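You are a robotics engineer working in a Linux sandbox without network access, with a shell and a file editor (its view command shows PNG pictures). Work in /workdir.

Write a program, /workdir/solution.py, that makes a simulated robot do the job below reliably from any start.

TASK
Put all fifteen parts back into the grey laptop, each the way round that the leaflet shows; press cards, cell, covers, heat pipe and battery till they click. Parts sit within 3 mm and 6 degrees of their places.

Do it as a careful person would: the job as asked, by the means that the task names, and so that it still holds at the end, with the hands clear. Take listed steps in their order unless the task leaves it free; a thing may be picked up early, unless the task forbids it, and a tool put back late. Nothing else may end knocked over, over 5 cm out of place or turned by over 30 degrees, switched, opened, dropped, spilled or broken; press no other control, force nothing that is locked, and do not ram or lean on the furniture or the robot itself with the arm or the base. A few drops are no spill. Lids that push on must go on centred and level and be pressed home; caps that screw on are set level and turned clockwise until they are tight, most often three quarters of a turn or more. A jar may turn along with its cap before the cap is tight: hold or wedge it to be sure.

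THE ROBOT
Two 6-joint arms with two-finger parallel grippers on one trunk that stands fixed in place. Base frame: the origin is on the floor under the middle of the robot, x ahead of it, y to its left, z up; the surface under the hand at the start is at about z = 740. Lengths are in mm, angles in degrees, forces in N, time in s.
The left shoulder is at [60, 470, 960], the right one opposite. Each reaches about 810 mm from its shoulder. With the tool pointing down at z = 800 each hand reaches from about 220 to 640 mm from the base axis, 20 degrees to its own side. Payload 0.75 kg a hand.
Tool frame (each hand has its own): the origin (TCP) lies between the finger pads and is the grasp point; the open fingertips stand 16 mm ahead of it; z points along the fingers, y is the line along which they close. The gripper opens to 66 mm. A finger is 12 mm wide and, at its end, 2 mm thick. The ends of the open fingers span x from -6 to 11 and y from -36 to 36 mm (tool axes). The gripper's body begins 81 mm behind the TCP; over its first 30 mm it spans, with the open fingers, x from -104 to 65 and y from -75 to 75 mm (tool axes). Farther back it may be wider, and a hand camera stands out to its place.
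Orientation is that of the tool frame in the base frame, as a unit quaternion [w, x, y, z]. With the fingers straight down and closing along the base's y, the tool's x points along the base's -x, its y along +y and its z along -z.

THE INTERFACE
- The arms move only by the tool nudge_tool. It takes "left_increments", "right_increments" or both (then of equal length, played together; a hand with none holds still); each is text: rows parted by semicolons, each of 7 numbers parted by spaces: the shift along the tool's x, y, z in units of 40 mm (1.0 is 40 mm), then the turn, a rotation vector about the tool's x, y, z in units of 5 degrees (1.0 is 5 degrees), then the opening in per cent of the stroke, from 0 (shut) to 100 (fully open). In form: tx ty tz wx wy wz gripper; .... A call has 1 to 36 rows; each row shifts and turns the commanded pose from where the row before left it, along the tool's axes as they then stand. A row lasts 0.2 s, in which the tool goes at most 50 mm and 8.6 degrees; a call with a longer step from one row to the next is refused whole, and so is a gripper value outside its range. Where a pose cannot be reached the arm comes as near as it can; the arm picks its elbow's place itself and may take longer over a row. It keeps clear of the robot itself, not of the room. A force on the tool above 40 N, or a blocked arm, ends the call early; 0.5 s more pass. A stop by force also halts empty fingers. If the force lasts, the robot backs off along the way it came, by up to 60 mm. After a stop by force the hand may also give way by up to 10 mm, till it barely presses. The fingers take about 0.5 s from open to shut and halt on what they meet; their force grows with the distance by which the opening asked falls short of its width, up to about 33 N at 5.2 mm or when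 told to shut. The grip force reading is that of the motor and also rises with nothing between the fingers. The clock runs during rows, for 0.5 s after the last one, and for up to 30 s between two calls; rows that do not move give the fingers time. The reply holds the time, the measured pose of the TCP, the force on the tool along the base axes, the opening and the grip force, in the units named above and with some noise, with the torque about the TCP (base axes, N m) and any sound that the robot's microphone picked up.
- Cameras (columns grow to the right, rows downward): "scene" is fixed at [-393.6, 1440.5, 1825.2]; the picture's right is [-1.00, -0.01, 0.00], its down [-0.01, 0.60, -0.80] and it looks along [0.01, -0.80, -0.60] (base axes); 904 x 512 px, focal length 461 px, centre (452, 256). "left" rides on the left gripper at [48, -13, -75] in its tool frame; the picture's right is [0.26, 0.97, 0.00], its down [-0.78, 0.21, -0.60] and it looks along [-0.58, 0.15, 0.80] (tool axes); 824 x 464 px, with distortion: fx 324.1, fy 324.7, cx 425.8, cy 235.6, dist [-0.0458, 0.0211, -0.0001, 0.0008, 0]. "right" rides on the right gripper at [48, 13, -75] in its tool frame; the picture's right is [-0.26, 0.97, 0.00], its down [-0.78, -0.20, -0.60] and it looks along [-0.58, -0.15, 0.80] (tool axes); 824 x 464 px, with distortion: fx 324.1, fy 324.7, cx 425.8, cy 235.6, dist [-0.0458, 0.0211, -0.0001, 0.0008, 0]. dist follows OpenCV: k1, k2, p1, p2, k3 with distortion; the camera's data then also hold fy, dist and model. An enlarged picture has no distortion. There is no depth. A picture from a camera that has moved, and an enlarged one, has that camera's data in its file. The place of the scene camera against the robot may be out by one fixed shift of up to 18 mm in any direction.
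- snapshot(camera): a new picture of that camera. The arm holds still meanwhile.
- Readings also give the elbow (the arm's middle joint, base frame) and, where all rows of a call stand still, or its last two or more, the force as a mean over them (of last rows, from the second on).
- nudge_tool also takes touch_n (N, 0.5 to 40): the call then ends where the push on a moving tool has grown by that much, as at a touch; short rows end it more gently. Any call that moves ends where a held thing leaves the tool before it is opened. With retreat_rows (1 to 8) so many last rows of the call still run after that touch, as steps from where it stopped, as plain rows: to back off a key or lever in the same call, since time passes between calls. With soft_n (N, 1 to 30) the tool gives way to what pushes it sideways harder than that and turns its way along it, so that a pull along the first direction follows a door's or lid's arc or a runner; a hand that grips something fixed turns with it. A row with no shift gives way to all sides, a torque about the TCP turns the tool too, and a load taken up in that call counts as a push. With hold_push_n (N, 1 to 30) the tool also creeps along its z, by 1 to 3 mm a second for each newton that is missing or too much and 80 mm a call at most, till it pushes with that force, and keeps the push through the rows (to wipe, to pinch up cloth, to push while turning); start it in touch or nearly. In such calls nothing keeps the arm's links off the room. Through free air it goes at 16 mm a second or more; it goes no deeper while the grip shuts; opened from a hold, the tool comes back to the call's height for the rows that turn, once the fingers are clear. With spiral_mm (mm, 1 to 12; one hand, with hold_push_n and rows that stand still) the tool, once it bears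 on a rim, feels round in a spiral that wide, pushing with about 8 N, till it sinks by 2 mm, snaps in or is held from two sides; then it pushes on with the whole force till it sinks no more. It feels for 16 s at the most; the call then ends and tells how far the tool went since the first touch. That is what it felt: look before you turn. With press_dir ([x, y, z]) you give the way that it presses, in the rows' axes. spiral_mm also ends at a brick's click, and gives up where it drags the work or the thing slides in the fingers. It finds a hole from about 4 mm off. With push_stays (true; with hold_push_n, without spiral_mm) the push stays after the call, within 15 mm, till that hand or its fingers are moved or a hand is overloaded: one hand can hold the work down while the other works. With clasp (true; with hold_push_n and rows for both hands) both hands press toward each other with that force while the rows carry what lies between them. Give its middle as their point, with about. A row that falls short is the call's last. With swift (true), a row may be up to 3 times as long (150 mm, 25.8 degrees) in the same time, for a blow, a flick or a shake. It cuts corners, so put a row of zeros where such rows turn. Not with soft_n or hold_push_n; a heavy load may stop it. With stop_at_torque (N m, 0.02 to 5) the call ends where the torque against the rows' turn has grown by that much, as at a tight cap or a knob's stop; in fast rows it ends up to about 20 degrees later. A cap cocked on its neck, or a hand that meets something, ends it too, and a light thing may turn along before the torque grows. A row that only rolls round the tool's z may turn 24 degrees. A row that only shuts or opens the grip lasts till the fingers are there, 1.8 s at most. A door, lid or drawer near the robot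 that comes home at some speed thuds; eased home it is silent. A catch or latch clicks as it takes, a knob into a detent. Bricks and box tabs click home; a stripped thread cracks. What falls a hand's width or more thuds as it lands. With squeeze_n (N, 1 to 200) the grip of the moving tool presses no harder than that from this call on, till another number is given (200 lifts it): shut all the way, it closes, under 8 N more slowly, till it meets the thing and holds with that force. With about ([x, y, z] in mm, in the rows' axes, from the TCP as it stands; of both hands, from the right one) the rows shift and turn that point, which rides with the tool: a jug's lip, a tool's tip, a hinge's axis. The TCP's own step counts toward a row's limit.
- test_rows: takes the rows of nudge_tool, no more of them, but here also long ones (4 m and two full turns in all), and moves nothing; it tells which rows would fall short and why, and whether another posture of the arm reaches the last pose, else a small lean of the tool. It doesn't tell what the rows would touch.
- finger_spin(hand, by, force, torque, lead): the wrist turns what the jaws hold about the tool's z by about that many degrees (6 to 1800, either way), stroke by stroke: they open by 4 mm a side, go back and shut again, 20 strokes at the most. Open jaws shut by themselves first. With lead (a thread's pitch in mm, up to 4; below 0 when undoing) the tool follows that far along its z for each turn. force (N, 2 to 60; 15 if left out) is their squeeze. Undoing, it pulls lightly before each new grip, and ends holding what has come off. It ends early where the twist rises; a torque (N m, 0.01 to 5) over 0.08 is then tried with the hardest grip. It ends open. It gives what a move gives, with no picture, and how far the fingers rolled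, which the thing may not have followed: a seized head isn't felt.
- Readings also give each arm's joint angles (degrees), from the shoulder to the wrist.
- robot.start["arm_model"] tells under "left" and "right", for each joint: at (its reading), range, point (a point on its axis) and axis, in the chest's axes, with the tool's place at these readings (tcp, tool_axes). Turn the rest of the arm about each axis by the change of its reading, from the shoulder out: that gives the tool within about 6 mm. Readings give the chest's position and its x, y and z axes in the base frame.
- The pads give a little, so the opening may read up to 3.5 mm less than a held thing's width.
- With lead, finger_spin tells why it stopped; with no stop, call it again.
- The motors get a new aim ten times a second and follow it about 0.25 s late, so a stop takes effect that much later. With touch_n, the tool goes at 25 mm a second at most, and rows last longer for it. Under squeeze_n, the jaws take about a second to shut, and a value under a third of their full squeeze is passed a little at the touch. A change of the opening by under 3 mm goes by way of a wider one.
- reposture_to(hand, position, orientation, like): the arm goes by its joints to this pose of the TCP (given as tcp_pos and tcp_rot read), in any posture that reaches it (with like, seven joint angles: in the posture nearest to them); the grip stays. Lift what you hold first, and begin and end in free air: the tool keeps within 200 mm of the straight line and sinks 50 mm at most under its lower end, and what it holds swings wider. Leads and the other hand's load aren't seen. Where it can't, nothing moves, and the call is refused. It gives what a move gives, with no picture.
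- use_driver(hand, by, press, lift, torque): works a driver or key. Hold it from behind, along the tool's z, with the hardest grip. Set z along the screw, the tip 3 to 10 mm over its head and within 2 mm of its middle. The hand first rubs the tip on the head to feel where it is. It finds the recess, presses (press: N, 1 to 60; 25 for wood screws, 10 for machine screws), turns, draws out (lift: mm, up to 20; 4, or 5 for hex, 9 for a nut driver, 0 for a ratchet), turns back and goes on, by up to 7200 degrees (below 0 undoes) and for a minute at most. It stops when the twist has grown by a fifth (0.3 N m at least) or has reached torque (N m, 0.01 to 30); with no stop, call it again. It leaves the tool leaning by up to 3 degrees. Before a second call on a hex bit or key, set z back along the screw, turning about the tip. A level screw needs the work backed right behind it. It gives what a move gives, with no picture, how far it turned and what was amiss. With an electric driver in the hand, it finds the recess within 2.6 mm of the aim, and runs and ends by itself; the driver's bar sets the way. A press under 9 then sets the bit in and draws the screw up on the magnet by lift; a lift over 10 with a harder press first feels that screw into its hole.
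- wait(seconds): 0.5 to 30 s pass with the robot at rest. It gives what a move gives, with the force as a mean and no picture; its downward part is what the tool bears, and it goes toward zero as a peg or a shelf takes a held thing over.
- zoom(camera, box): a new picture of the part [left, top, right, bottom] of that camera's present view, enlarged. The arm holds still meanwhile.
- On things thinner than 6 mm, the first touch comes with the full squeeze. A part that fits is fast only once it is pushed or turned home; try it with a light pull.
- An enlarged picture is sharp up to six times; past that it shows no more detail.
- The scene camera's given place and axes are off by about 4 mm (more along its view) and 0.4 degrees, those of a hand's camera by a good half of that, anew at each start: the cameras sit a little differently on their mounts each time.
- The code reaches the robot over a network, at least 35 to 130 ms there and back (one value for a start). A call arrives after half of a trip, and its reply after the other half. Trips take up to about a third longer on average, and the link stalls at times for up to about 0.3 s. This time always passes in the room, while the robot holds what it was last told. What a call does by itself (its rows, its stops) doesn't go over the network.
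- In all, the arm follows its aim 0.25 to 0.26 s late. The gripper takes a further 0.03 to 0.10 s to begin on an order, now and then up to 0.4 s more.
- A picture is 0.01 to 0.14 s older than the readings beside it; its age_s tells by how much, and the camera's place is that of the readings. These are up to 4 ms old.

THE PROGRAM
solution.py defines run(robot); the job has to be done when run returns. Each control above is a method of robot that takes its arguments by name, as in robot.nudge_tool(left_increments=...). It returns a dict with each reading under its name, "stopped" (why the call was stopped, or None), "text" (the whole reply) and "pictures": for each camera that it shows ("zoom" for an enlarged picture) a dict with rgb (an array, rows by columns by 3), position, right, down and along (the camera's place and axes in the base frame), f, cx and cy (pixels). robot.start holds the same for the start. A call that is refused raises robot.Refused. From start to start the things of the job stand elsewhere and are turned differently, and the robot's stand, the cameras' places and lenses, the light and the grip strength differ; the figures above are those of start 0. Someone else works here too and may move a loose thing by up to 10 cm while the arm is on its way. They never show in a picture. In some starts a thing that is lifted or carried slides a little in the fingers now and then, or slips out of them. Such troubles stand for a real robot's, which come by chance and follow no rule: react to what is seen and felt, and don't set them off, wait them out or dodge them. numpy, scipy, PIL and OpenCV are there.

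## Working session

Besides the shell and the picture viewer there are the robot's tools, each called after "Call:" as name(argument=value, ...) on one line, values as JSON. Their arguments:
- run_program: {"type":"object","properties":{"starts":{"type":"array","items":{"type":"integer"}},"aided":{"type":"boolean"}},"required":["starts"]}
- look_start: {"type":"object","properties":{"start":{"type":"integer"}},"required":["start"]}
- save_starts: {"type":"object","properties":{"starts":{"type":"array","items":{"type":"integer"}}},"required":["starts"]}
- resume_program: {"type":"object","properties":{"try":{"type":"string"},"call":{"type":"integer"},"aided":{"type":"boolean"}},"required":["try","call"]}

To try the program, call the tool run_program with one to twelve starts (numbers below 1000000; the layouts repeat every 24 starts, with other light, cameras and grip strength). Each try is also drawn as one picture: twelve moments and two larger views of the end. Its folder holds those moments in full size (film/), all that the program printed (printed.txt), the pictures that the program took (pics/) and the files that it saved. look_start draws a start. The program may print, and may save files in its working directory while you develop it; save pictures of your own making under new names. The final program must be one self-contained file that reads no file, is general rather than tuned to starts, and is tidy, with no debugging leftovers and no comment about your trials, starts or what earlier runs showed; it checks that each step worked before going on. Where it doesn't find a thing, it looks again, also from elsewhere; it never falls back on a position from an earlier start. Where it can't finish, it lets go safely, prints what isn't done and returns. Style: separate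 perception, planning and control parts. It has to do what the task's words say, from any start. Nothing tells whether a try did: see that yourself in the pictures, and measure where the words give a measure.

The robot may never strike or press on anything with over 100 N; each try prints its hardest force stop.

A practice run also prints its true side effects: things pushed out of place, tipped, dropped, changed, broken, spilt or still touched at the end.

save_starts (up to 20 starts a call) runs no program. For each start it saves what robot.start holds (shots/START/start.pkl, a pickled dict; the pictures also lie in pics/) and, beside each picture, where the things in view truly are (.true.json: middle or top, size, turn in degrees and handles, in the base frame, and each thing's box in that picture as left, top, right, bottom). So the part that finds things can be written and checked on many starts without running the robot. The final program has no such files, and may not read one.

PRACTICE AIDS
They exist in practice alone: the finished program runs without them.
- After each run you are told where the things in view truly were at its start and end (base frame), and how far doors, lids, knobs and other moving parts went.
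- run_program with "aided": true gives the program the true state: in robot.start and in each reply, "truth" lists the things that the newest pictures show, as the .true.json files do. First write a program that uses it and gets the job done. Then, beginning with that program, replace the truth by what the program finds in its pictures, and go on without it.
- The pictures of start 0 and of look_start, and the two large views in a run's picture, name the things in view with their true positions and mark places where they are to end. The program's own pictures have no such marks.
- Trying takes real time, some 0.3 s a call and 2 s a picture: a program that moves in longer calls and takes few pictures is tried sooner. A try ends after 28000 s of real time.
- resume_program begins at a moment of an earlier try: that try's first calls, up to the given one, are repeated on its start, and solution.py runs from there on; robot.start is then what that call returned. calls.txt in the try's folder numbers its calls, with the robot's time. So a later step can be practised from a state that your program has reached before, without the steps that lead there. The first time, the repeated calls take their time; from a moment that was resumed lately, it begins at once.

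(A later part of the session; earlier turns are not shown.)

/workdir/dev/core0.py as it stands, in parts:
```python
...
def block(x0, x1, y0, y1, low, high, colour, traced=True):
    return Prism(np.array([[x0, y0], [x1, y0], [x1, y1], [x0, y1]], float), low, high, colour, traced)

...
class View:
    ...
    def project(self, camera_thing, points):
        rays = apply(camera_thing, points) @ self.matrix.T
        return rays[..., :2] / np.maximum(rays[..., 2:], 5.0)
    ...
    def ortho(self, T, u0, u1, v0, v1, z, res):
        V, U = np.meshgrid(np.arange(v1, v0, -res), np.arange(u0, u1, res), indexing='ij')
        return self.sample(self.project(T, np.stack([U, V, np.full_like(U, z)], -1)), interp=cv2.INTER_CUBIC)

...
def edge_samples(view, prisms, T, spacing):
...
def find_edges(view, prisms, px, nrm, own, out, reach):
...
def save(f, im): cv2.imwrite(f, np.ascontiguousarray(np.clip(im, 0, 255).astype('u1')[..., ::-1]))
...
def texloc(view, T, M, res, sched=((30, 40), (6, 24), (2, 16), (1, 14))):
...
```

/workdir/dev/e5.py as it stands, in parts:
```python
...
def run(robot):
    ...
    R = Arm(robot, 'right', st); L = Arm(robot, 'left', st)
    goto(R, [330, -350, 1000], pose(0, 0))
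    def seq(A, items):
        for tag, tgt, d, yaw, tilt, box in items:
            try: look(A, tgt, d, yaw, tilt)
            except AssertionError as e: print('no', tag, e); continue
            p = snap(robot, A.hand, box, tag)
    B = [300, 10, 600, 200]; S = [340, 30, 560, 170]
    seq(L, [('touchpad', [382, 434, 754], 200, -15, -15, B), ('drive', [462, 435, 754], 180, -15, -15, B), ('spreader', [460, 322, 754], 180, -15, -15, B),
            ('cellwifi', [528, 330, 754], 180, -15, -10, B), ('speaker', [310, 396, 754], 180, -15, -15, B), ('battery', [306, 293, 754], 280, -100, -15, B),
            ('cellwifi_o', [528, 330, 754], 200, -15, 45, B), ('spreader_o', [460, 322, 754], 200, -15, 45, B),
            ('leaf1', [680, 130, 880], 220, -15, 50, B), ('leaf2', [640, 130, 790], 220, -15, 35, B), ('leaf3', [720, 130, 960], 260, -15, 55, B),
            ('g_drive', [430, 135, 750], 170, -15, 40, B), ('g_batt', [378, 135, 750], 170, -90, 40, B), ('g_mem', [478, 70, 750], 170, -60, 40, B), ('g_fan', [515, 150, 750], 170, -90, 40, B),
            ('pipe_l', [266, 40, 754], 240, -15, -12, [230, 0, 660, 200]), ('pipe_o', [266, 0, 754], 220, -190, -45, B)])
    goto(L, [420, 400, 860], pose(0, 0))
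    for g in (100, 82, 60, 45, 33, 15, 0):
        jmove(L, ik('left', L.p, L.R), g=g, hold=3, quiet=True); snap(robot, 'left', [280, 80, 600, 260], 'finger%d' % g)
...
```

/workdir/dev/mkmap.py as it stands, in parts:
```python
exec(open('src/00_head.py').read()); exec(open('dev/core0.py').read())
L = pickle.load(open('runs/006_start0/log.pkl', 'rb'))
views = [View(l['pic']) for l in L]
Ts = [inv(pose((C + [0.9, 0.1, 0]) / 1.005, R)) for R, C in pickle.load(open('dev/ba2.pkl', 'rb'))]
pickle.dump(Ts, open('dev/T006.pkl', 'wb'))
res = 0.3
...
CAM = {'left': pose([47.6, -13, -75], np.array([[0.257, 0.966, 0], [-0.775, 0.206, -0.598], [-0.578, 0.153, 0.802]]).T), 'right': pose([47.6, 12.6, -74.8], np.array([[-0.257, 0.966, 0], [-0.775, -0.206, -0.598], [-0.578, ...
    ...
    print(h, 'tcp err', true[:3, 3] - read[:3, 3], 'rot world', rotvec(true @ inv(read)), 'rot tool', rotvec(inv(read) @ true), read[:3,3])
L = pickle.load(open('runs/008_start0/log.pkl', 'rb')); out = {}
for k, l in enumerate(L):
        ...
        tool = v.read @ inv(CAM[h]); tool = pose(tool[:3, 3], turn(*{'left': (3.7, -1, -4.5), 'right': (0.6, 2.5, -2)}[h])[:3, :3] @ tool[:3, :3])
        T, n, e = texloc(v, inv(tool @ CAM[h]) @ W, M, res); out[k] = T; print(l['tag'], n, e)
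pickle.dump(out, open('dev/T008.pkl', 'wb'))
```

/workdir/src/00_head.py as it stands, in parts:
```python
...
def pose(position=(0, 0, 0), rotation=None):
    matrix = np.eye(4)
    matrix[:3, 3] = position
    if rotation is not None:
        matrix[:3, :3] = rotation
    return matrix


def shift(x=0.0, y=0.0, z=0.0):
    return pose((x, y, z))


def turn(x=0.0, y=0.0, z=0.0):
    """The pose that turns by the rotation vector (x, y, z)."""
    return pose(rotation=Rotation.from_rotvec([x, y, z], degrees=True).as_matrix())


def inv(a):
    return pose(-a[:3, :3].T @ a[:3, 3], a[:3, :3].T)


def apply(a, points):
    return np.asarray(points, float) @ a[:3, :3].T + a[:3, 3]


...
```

```bash
cd /workdir; python3 - <<'EOF'
import re
s = open('dev/mkmap.py').read()
s = s.replace("        T, n, e = texloc(v, inv(tool @ CAM[h]) @ W, M, res); out[k] = T; print(l['tag'], n, e)", """        for d in [(0,0,0),(0,0,5),(0,0,-5),(10,0,0),(-10,0,0),(0,10,0),(0,-10,0)]:
            try: T, n, e = texloc(v, inv(tool @ CAM[h]) @ W @ shift(*d), M, res, ((20, 24), (6, 24), (2, 16), (1, 14)))
            except Exception: continue
            if n > 40: out[k] = T; print(l['tag'], n, e, d); break""")
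open('dev/mkmap.py', 'w').write(s)
EOF
python3 dev/mkmap.py 2>&1 | grep g_
cat > dev/guides.py <<'EOF'
exec(open('src/00_head.py').read()); exec(open('dev/core0.py').read())
L = pickle.load(open('runs/008_start0/log.pkl', 'rb')); TT = pickle.load(open('dev/T008.pkl', 'rb'))
L6 = pickle.load(open('runs/006_start0/log.pkl', 'rb')); T6 = pickle.load(open('dev/T006.pkl', 'rb'))
V = {k: (View(L[k]['pic']), T) for k, T in TT.items()}
V.update({100 + k: (View(L6[k]['pic']), T6[k]) for k in range(1, 28, 2)})
# per corner: crops from the sharpest views, with a post drawn at the part's corner, ticks every 2 mm of height
def crop(k, P, sx, sy, z0, half=13, n=260):
    v, T = V[k]; c = v.project(T, [P[0], P[1], z0 + 3]); d = apply(T, [P[0], P[1], z0])[2]; s = half * v.matrix[0, 0] / d
    if not (s * .5 < c[0] < v.size[0] - s * .5 and s * .5 < c[1] < v.size[1] - s * .5): return None
    A = np.array([[n / 2 / s, 0, n / 2 - c[0] * n / 2 / s], [0, n / 2 / s, n / 2 - c[1] * n / 2 / s]])
    im = cv2.warpAffine(v.image, A, (n, n), flags=cv2.INTER_CUBIC); im = (255 * (im.clip(0, 255) / 255) ** 0.7).astype('u1')
    pr = lambda p: tuple(((v.project(T, p) @ A[:, :2].T + A[:, 2]) * 16).astype(int))
    for z, col in ((z0, (255, 0, 0)), (z0 + 4, (0, 255, 0))):
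        cv2.line(im, pr([P[0], P[1], z]), pr([P[0] - sx * 9, P[1], z]), col, 1, cv2.LINE_AA, 4); cv2.line(im, pr([P[0], P[1], z]), pr([P[0], P[1] - sy * 9, z]), col, 1, cv2.LINE_AA, 4)
    return s, im
def row(name, u, v, a, b, z0, n=7):
    c = [x for sx in (-1, 1) for sy in (-1, 1) for k in V if (x := crop(k, (u + sx * a / 2, v + sy * b / 2), sx, sy, z0)) and (k < 100)]
    c = [x[1] for x in sorted(c, key=lambda x: -x[0])[:n]]; c += [np.zeros((260, 260, 3), 'u1')] * (n - len(c))
    cv2.putText(c[0], name, (3, 15), 0, 0.6, (255, 255, 0), 2); return np.hstack(c)
save('/tmp/m.png', np.vstack([row('mem', -39.3, 28.7, 70, 30, 2), row('drive', -104.5, -15.8, 80, 22, 2), row('fan', -121, 65, 54, 54, -2.4), row('spk', -137, -72, 24, 62, -2.4), row('batt', 0, -70, 196, 56, 3), row('pipe', 0, 77, 44, 38, 2)]))
EOF
python3 dev/guides.py
```

```text
g_drive 170 0.22850275329206227 (0, 0, 0)
g_batt 62 0.15716213145719848 (0, 0, 0)
g_mem 188 0.30411008345204493 (0, 0, 0)
g_fan 74 0.1345038536100276 (0, 0, 0)
g_port 76 0.1354043467391648 (0, 0, -5)
g_cpu 174 0.2555400183759957 (0, 0, 0)
```

View /tmp/m.png

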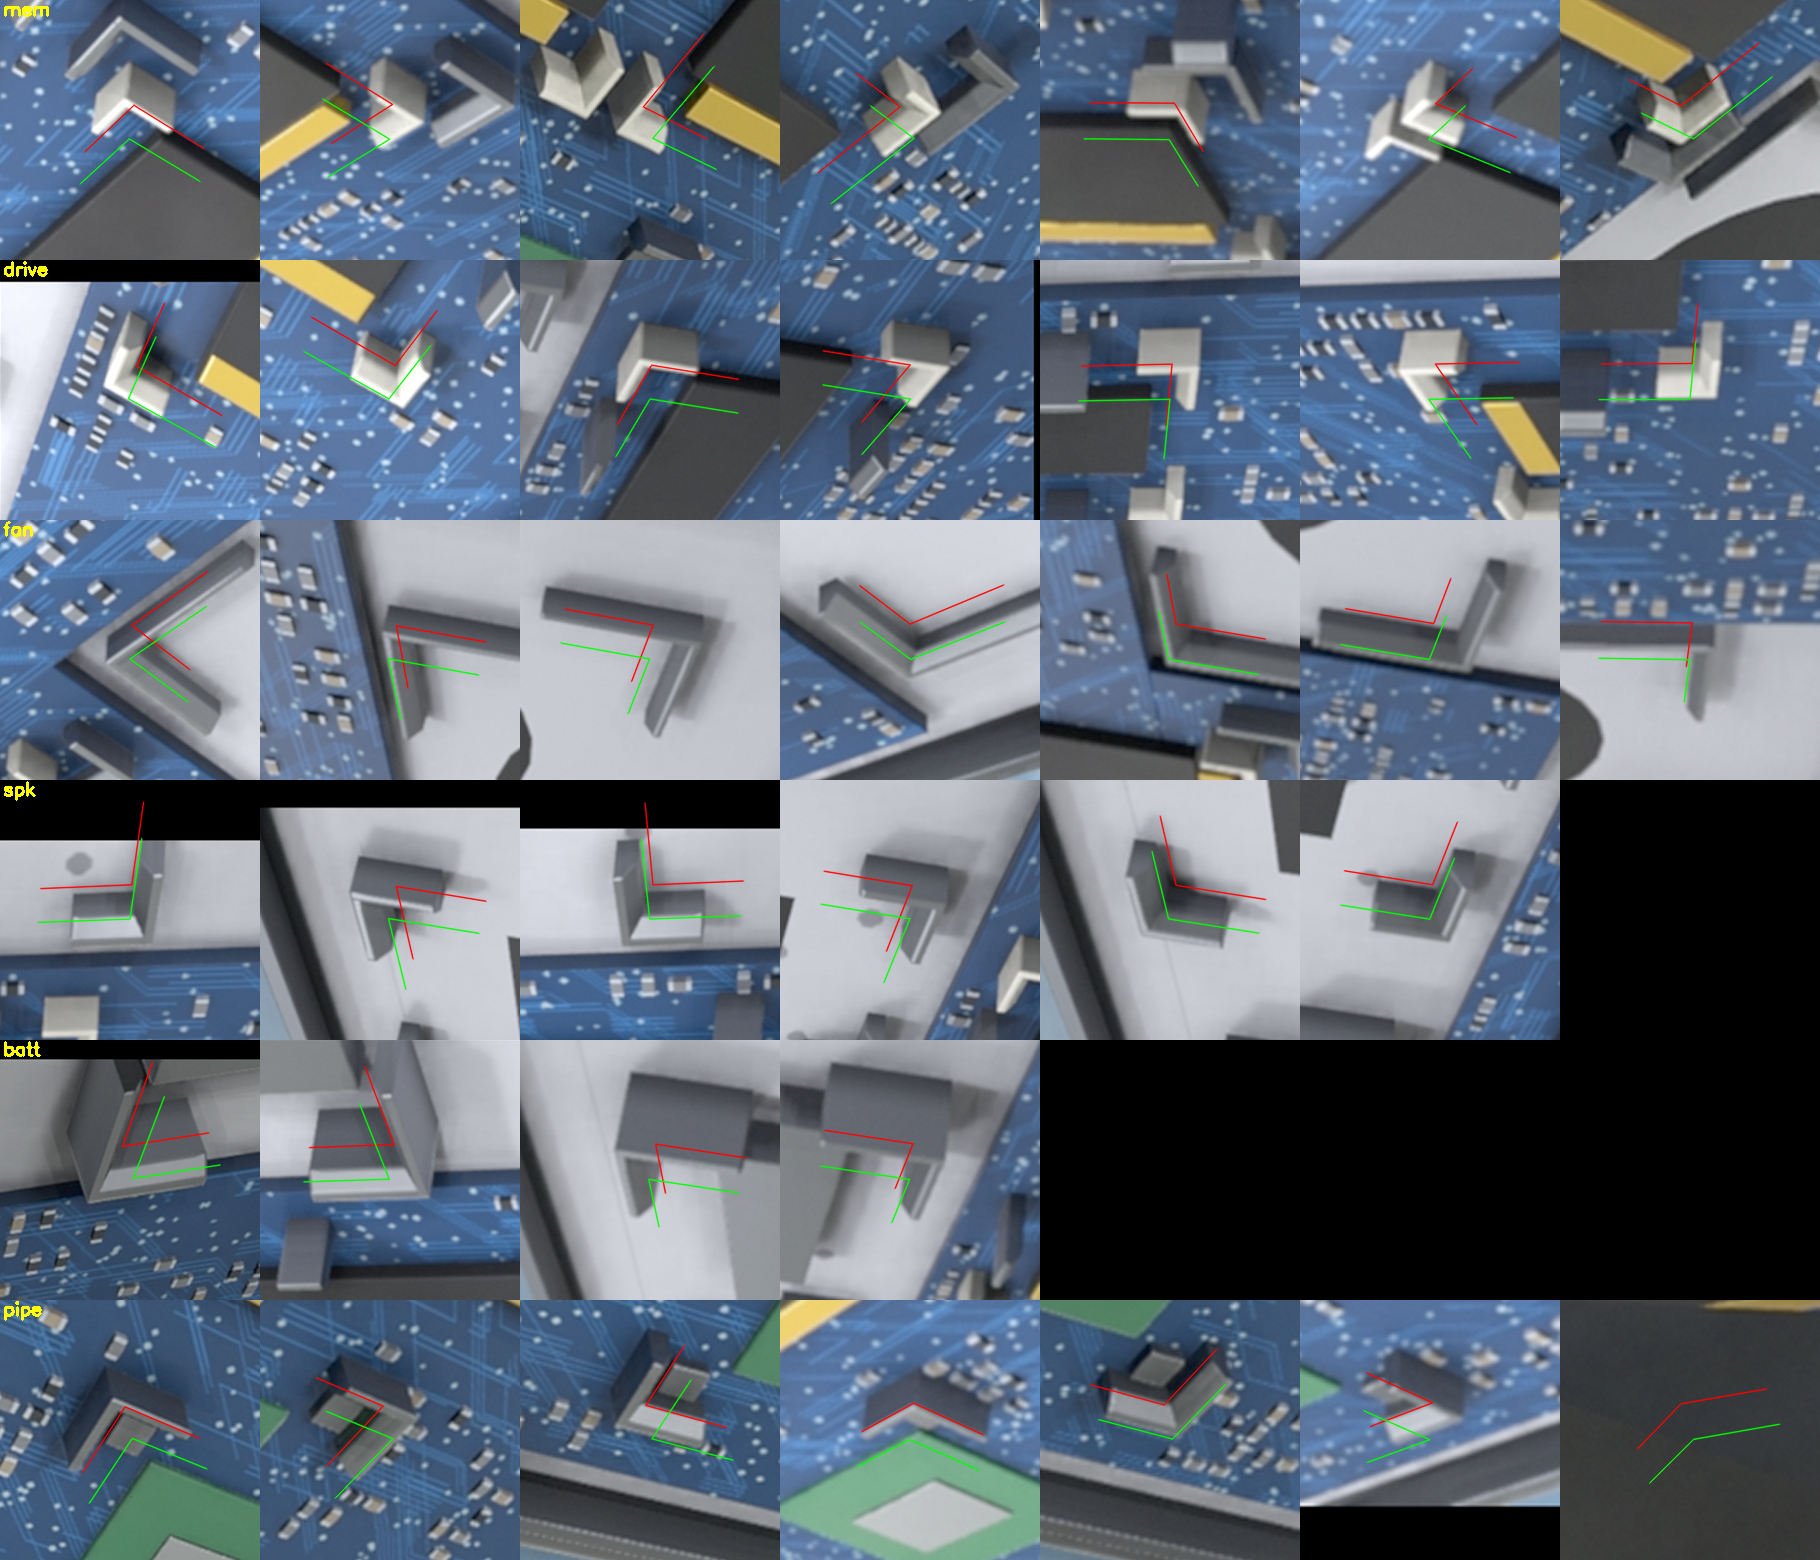

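```bash
cd /workdir; cat > dev/fitguide.py <<'EOF'
exec(open('src/00_head.py').read()); exec(open('dev/core0.py').read())
from scipy.optimize import least_squares
L = pickle.load(open('runs/008_start0/log.pkl', 'rb')); TT = pickle.load(open('dev/T008.pkl', 'rb'))
L6 = pickle.load(open('runs/006_start0/log.pkl', 'rb')); T6 = pickle.load(open('dev/T006.pkl', 'rb'))
VT = [(View(L[k]['pic']), T) for k, T in TT.items()] + [(View(L6[k]['pic']), T6[k]) for k in range(1, 28, 2)]
W, D = (200, 198, 190), (75, 78, 85)
G = dict(memL=([-39.3, 28.7, 35.6, 15.6, 5.5, 4], 0, W), memR=([39.3, 28.7, 35.6, 15.6, 5.5, 4], 0, W), drive=([-104.5, -15.8, 40.6, 11.6, 5.5, 4], 0, W), wifi=([46.4, -15.8, 15.6, 11.6, 5.5, 4], 0, W),
  port=([142.2, -9.6, 22.6, 15.6, 5.5, 4], 0, W), fanL=([-121, 65, 28, 28, 2, 14], -2.5, D), fanR=([121, 65, 28, 28, 2, 14], -2.5, D), spkL=([-137, -72, 13, 32, 3, 7], -2.5, D), spkR=([137, -72, 13, 32, 3, 7], -2.5, D),
  touch=([0, -70, 49, 28, 2, 7], -2.5, D), batt=([0, -70, 99, 29, 8, 10], -2.5, D), shield=([0, 28.7, 81, 21, 4.5, 7], 0, D), pipe=([0, 77, 23, 19, 5, 7], 0, D))
def mk(p, low, col, t=2.0):
    u, v, a, b, h, l = p; o = []
    for sx in (-1, 1):
        for sy in (-1, 1):
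            for (x0, x1, y0, y1) in ((a - l, a + t, b, b + t), (a, a + t, b - l, b + t)):
                o.append(block(*sorted((u + sx * x0, u + sx * x1)), *sorted((v + sy * y0, v + sy * y1)), low, h, col))
    return o
for name, (p, low, col) in G.items():
    bg = block(-300, 300, -300, 300, low, low, (45, 75, 135) if low == 0 else (200, 200, 210), False); p = np.array(p + [2.0], float)
    for reach in (4, 3, 2, 2):
        pr = mk(p[:6], low, col, p[6]) + [bg]; data = []
        for v, T in VT:
            if apply(T, [p[0], p[1], 0])[2] < 60: continue
            pts, px, nrm, own, out, meta = edge_samples(v, pr, T, 0.7)
            if len(px) == 0: continue
            off, good, b = find_edges(v, pr, px, nrm, own, out, reach); good &= out == 8
            data.append((v, T, px[good] + off[good, None] * nrm[good], nrm[good], own[good], meta[good]))
        def res(x):
            O = np.array([q.outline for q in mk(x[:6], low, col, x[6])]); o = []
            for v, T, tp, nrm, own, meta in data:
                s = meta[:, 0].astype(int); t = meta[:, 1:2]
                q = np.c_[O[own, s] * (1 - t) + O[own, (s + 1) % 4] * t, np.where(meta[:, 2], low, x[4])]
                o.append(((v.project(T, q) - tp) * nrm).sum(1))
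            return np.concatenate(o)
        s = least_squares(res, p, loss='cauchy', f_scale=0.6); p = s.x
    print(name, p, len(s.fun), np.median(abs(s.fun)).round(2))
EOF
python3 dev/fitguide.py
cat > dev/partortho.py <<'EOF'
exec(open('src/00_head.py').read()); exec(open('dev/core0.py').read())
L = pickle.load(open('runs/008_start0/log.pkl', 'rb'))
# homography from the four top corners (picked in the 0.7 montage), order: near-left, near-right, far-right, far-left of the part
S = {'touchpad': (0, 96, 54, [(314, 90), (37, 116), (70, 272), (321, 246)]), 'drive': (1, 80, 22, [(896-577, 144), (646-577, 177), (662-577, 246), (901-577, 213)]),
     'wifi': (3, 30, 22, [(131, 482-322), (30, 491-322), (43, 567-322), (139, 555-322)]), 'mem': (25, 70, 30, [(843-577, 798-644), (681-577, 807-644), (692-577, 879-644), (846-577, 872-644)]),
     'port': (26, 44, 30, [(1403-1154, 767-644), (1279-1154, 782-644), (1298-1154, 872-644), (1414-1154, 856-644)])}
ims = []
for n, (k, a, b, c) in S.items():
    v = View(L[k]['pic']); obj = np.array([[-a/2, -b/2, 0], [a/2, -b/2, 0], [a/2, b/2, 0], [-a/2, b/2, 0]])
    H = cv2.getPerspectiveTransform(np.float32(c) / 0.7, np.float32(obj[:, :2] * [8, -8] + [a * 4 + 30, b * 4 + 30]))
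    im = cv2.warpPerspective(v.image, H, (a * 8 + 60, b * 8 + 60), flags=cv2.INTER_CUBIC).clip(0, 255).astype('u1')
    for x in range(-a // 2 // 5 * 5 + 5, a // 2 + 1, 5):
        X = x * 8 + a * 4 + 30; cv2.line(im, (X, 0), (X, 12 + 10 * (x % 10 == 0)), (255, 0, 0)); x % 10 == 0 and cv2.putText(im, str(x), (X + 2, 12), 0, 0.4, (255, 0, 0))
    for y in range(-b // 2 // 5 * 5 + 5, b // 2 + 1, 5):
        Y = -y * 8 + b * 4 + 30; cv2.line(im, (0, Y), (22, Y), (255, 0, 0)); cv2.putText(im, str(y), (0, Y - 2), 0, 0.4, (255, 0, 0))
    ims.append(im)
M = np.zeros((860, 1560, 3), 'u1')
for im, (y, x) in zip(ims, [(0, 0), (0, 840), (250, 840), (520, 0), (520, 700)]): M[y:y + im.shape[0], x:x + im.shape[1]] = im
save('/tmp/m.png', M)
EOF
python3 dev/partortho.py
```

```text
memL [-39.16  28.54  35.55  15.59   4.21   4.17   1.83] 1074 0.37
memR [39.45 28.6  35.62 15.6   4.19  4.19  1.82] 760 0.38
drive [-104.56  -15.77   40.75   11.5     4.31    4.08    1.84] 896 0.37
wifi [ 46.44 -16.    16.2   11.99   4.54   4.38   1.05] 722 0.5
port [142.18  -9.55  22.56  15.47   4.02   4.06   1.94] 624 0.33
fanL [-120.81   65.02   27.74   28.58    1.65   14.05    1.69] 2027 0.52
fanR [120.97  65.66  27.73  28.47   0.84  14.     1.69] 1515 0.46
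spkL [-136.76  -71.81   12.69   31.56    1.83    6.06    2.12] 767 0.54
spkR [137.11 -72.05  12.67  31.85   1.65   6.05   2.14] 616 0.33
touch [  0.09 -69.97  49.1   27.91   1.57   7.14   1.73] 893 0.37
batt [  0.17 -69.84  99.34  28.71   6.29  10.02   2.06] 988 0.44
shield [ 0.09 28.83 81.04 20.62  2.64  7.2   2.46] 1340 0.61
pipe [ 0.13 77.03 22.24 18.31  4.39  6.81  2.6 ] 1128 0.59
```

View /tmp/m.png

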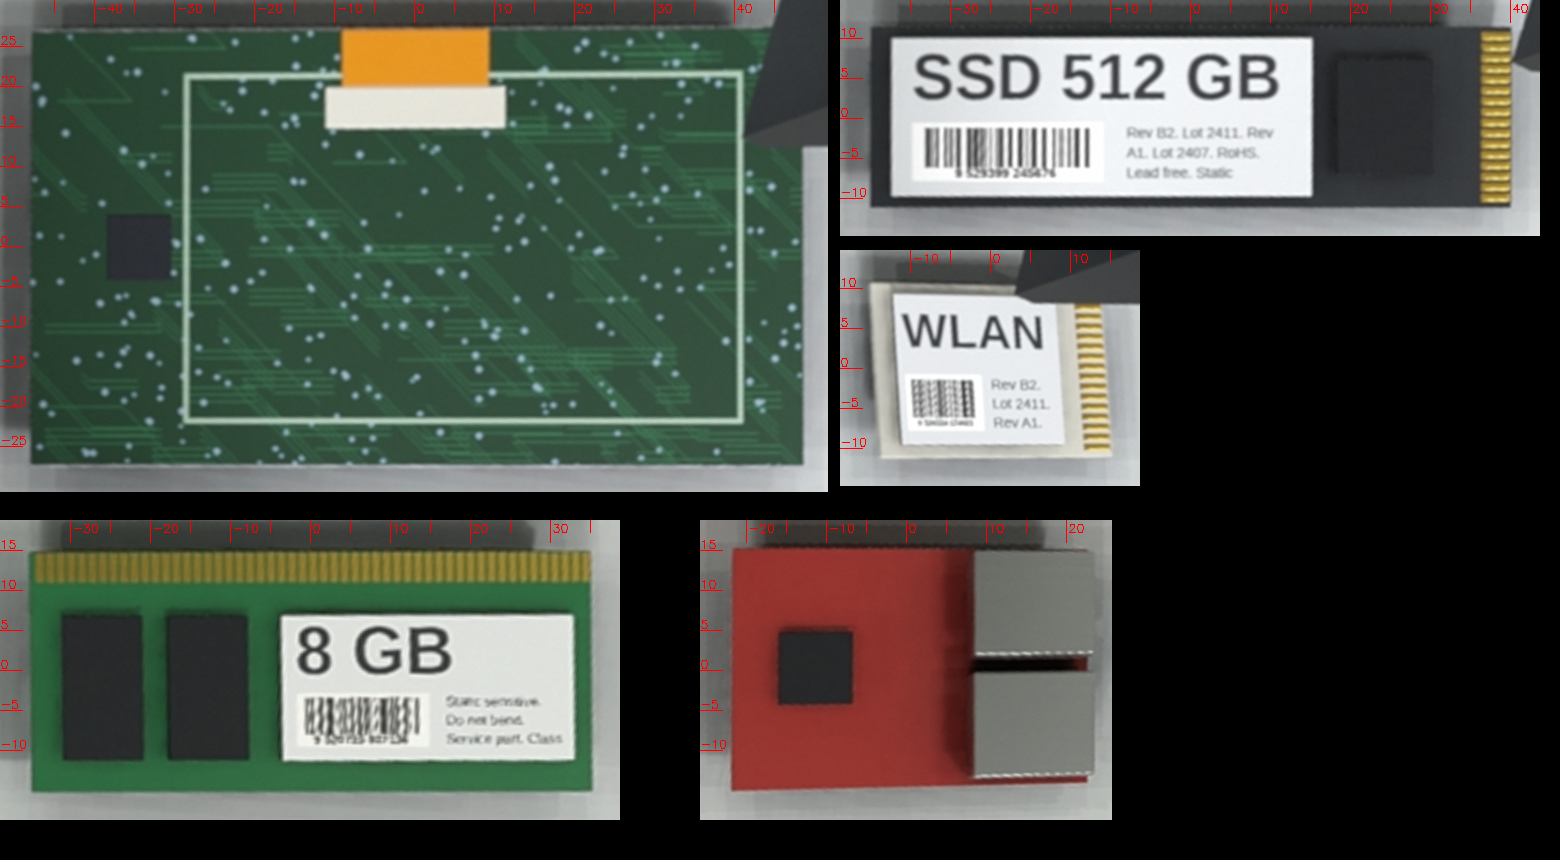

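```bash
cd /workdir; cat >> dev/core0.py <<'EOF'
def _m(p, R): return pose(p, Rotation.from_matrix(np.array(R).T).as_matrix())
CAM = {'left': _m([47.6, -13, -75], [[0.257, 0.966, 0], [-0.775, 0.206, -0.598], [-0.578, 0.153, 0.802]]), 'right': _m([47.6, 12.6, -74.8], [[-0.257, 0.966, 0], [-0.775, -0.206, -0.598], [-0.578, -0.153, 0.802]])}
EOF
cat > dev/partortho2.py <<'EOF'
exec(open('src/00_head.py').read()); exec(open('dev/core0.py').read())
L = pickle.load(open('runs/008_start0/log.pkl', 'rb'))
S = {'speaker': (4, 24, 62, (297, 396, 755), 62, 7), 'fan': (26, 54, 54, (536, -216, 754), -114, 7), 'spreader': (2, 66, 22, (460, 322, 757), -93, 7), 'battery': (5, 196, 56, (306, 293, 754), 164, 4), 'shield': (27, 160, 40, (268, -264, 753), 80, 4), 'pipe': (31, 293, 52, (266, -1, 759), -86, 5)}
ims = []
for n, (k, a, b, c, yaw, s) in S.items():
    v = View(L[k]['pic']); h = L[k]['hand']
    tool = v.read @ inv(CAM[h]); tool = pose(tool[:3, 3] + {'left': (6, 3, -1), 'right': (7, -5, 1)}[h], turn(*{'left': (3.9, 0.8, -5), 'right': (1.5, 1.3, -3.3)}[h])[:3, :3] @ tool[:3, :3])
    T = inv(tool @ CAM[h]) @ shift(*c) @ turn(z=yaw); m = 12
    im = v.ortho(T, -a / 2 - m, a / 2 + m, -b / 2 - m, b / 2 + m, 0, 1 / s).clip(0, 255).astype('u1')
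    for x in range(-150, 151, 10):
        X = int((x + a / 2 + m) * s); cv2.line(im, (X, 0), (X, 22), (255, 0, 0)); cv2.putText(im, str(x), (X + 2, 12), 0, 0.35, (255, 0, 0))
    for y in range(-40, 41, 10):
        Y = int((b / 2 + m - y) * s); cv2.line(im, (0, Y), (22, Y), (255, 0, 0)); cv2.putText(im, str(y), (0, Y - 2), 0, 0.4, (255, 0, 0))
    ims.append(im)
M = np.zeros((1330, 1650, 3), 'u1')
for im, (y, x) in zip(ims, [(0, 0), (0, 350), (0, 920), (610, 0), (610, 890), (940, 0)]): M[y:y + im.shape[0], x:x + im.shape[1]] = im
save('/tmp/m.png', M)
EOF
python3 dev/partortho2.py
```

```text
(no output)
```

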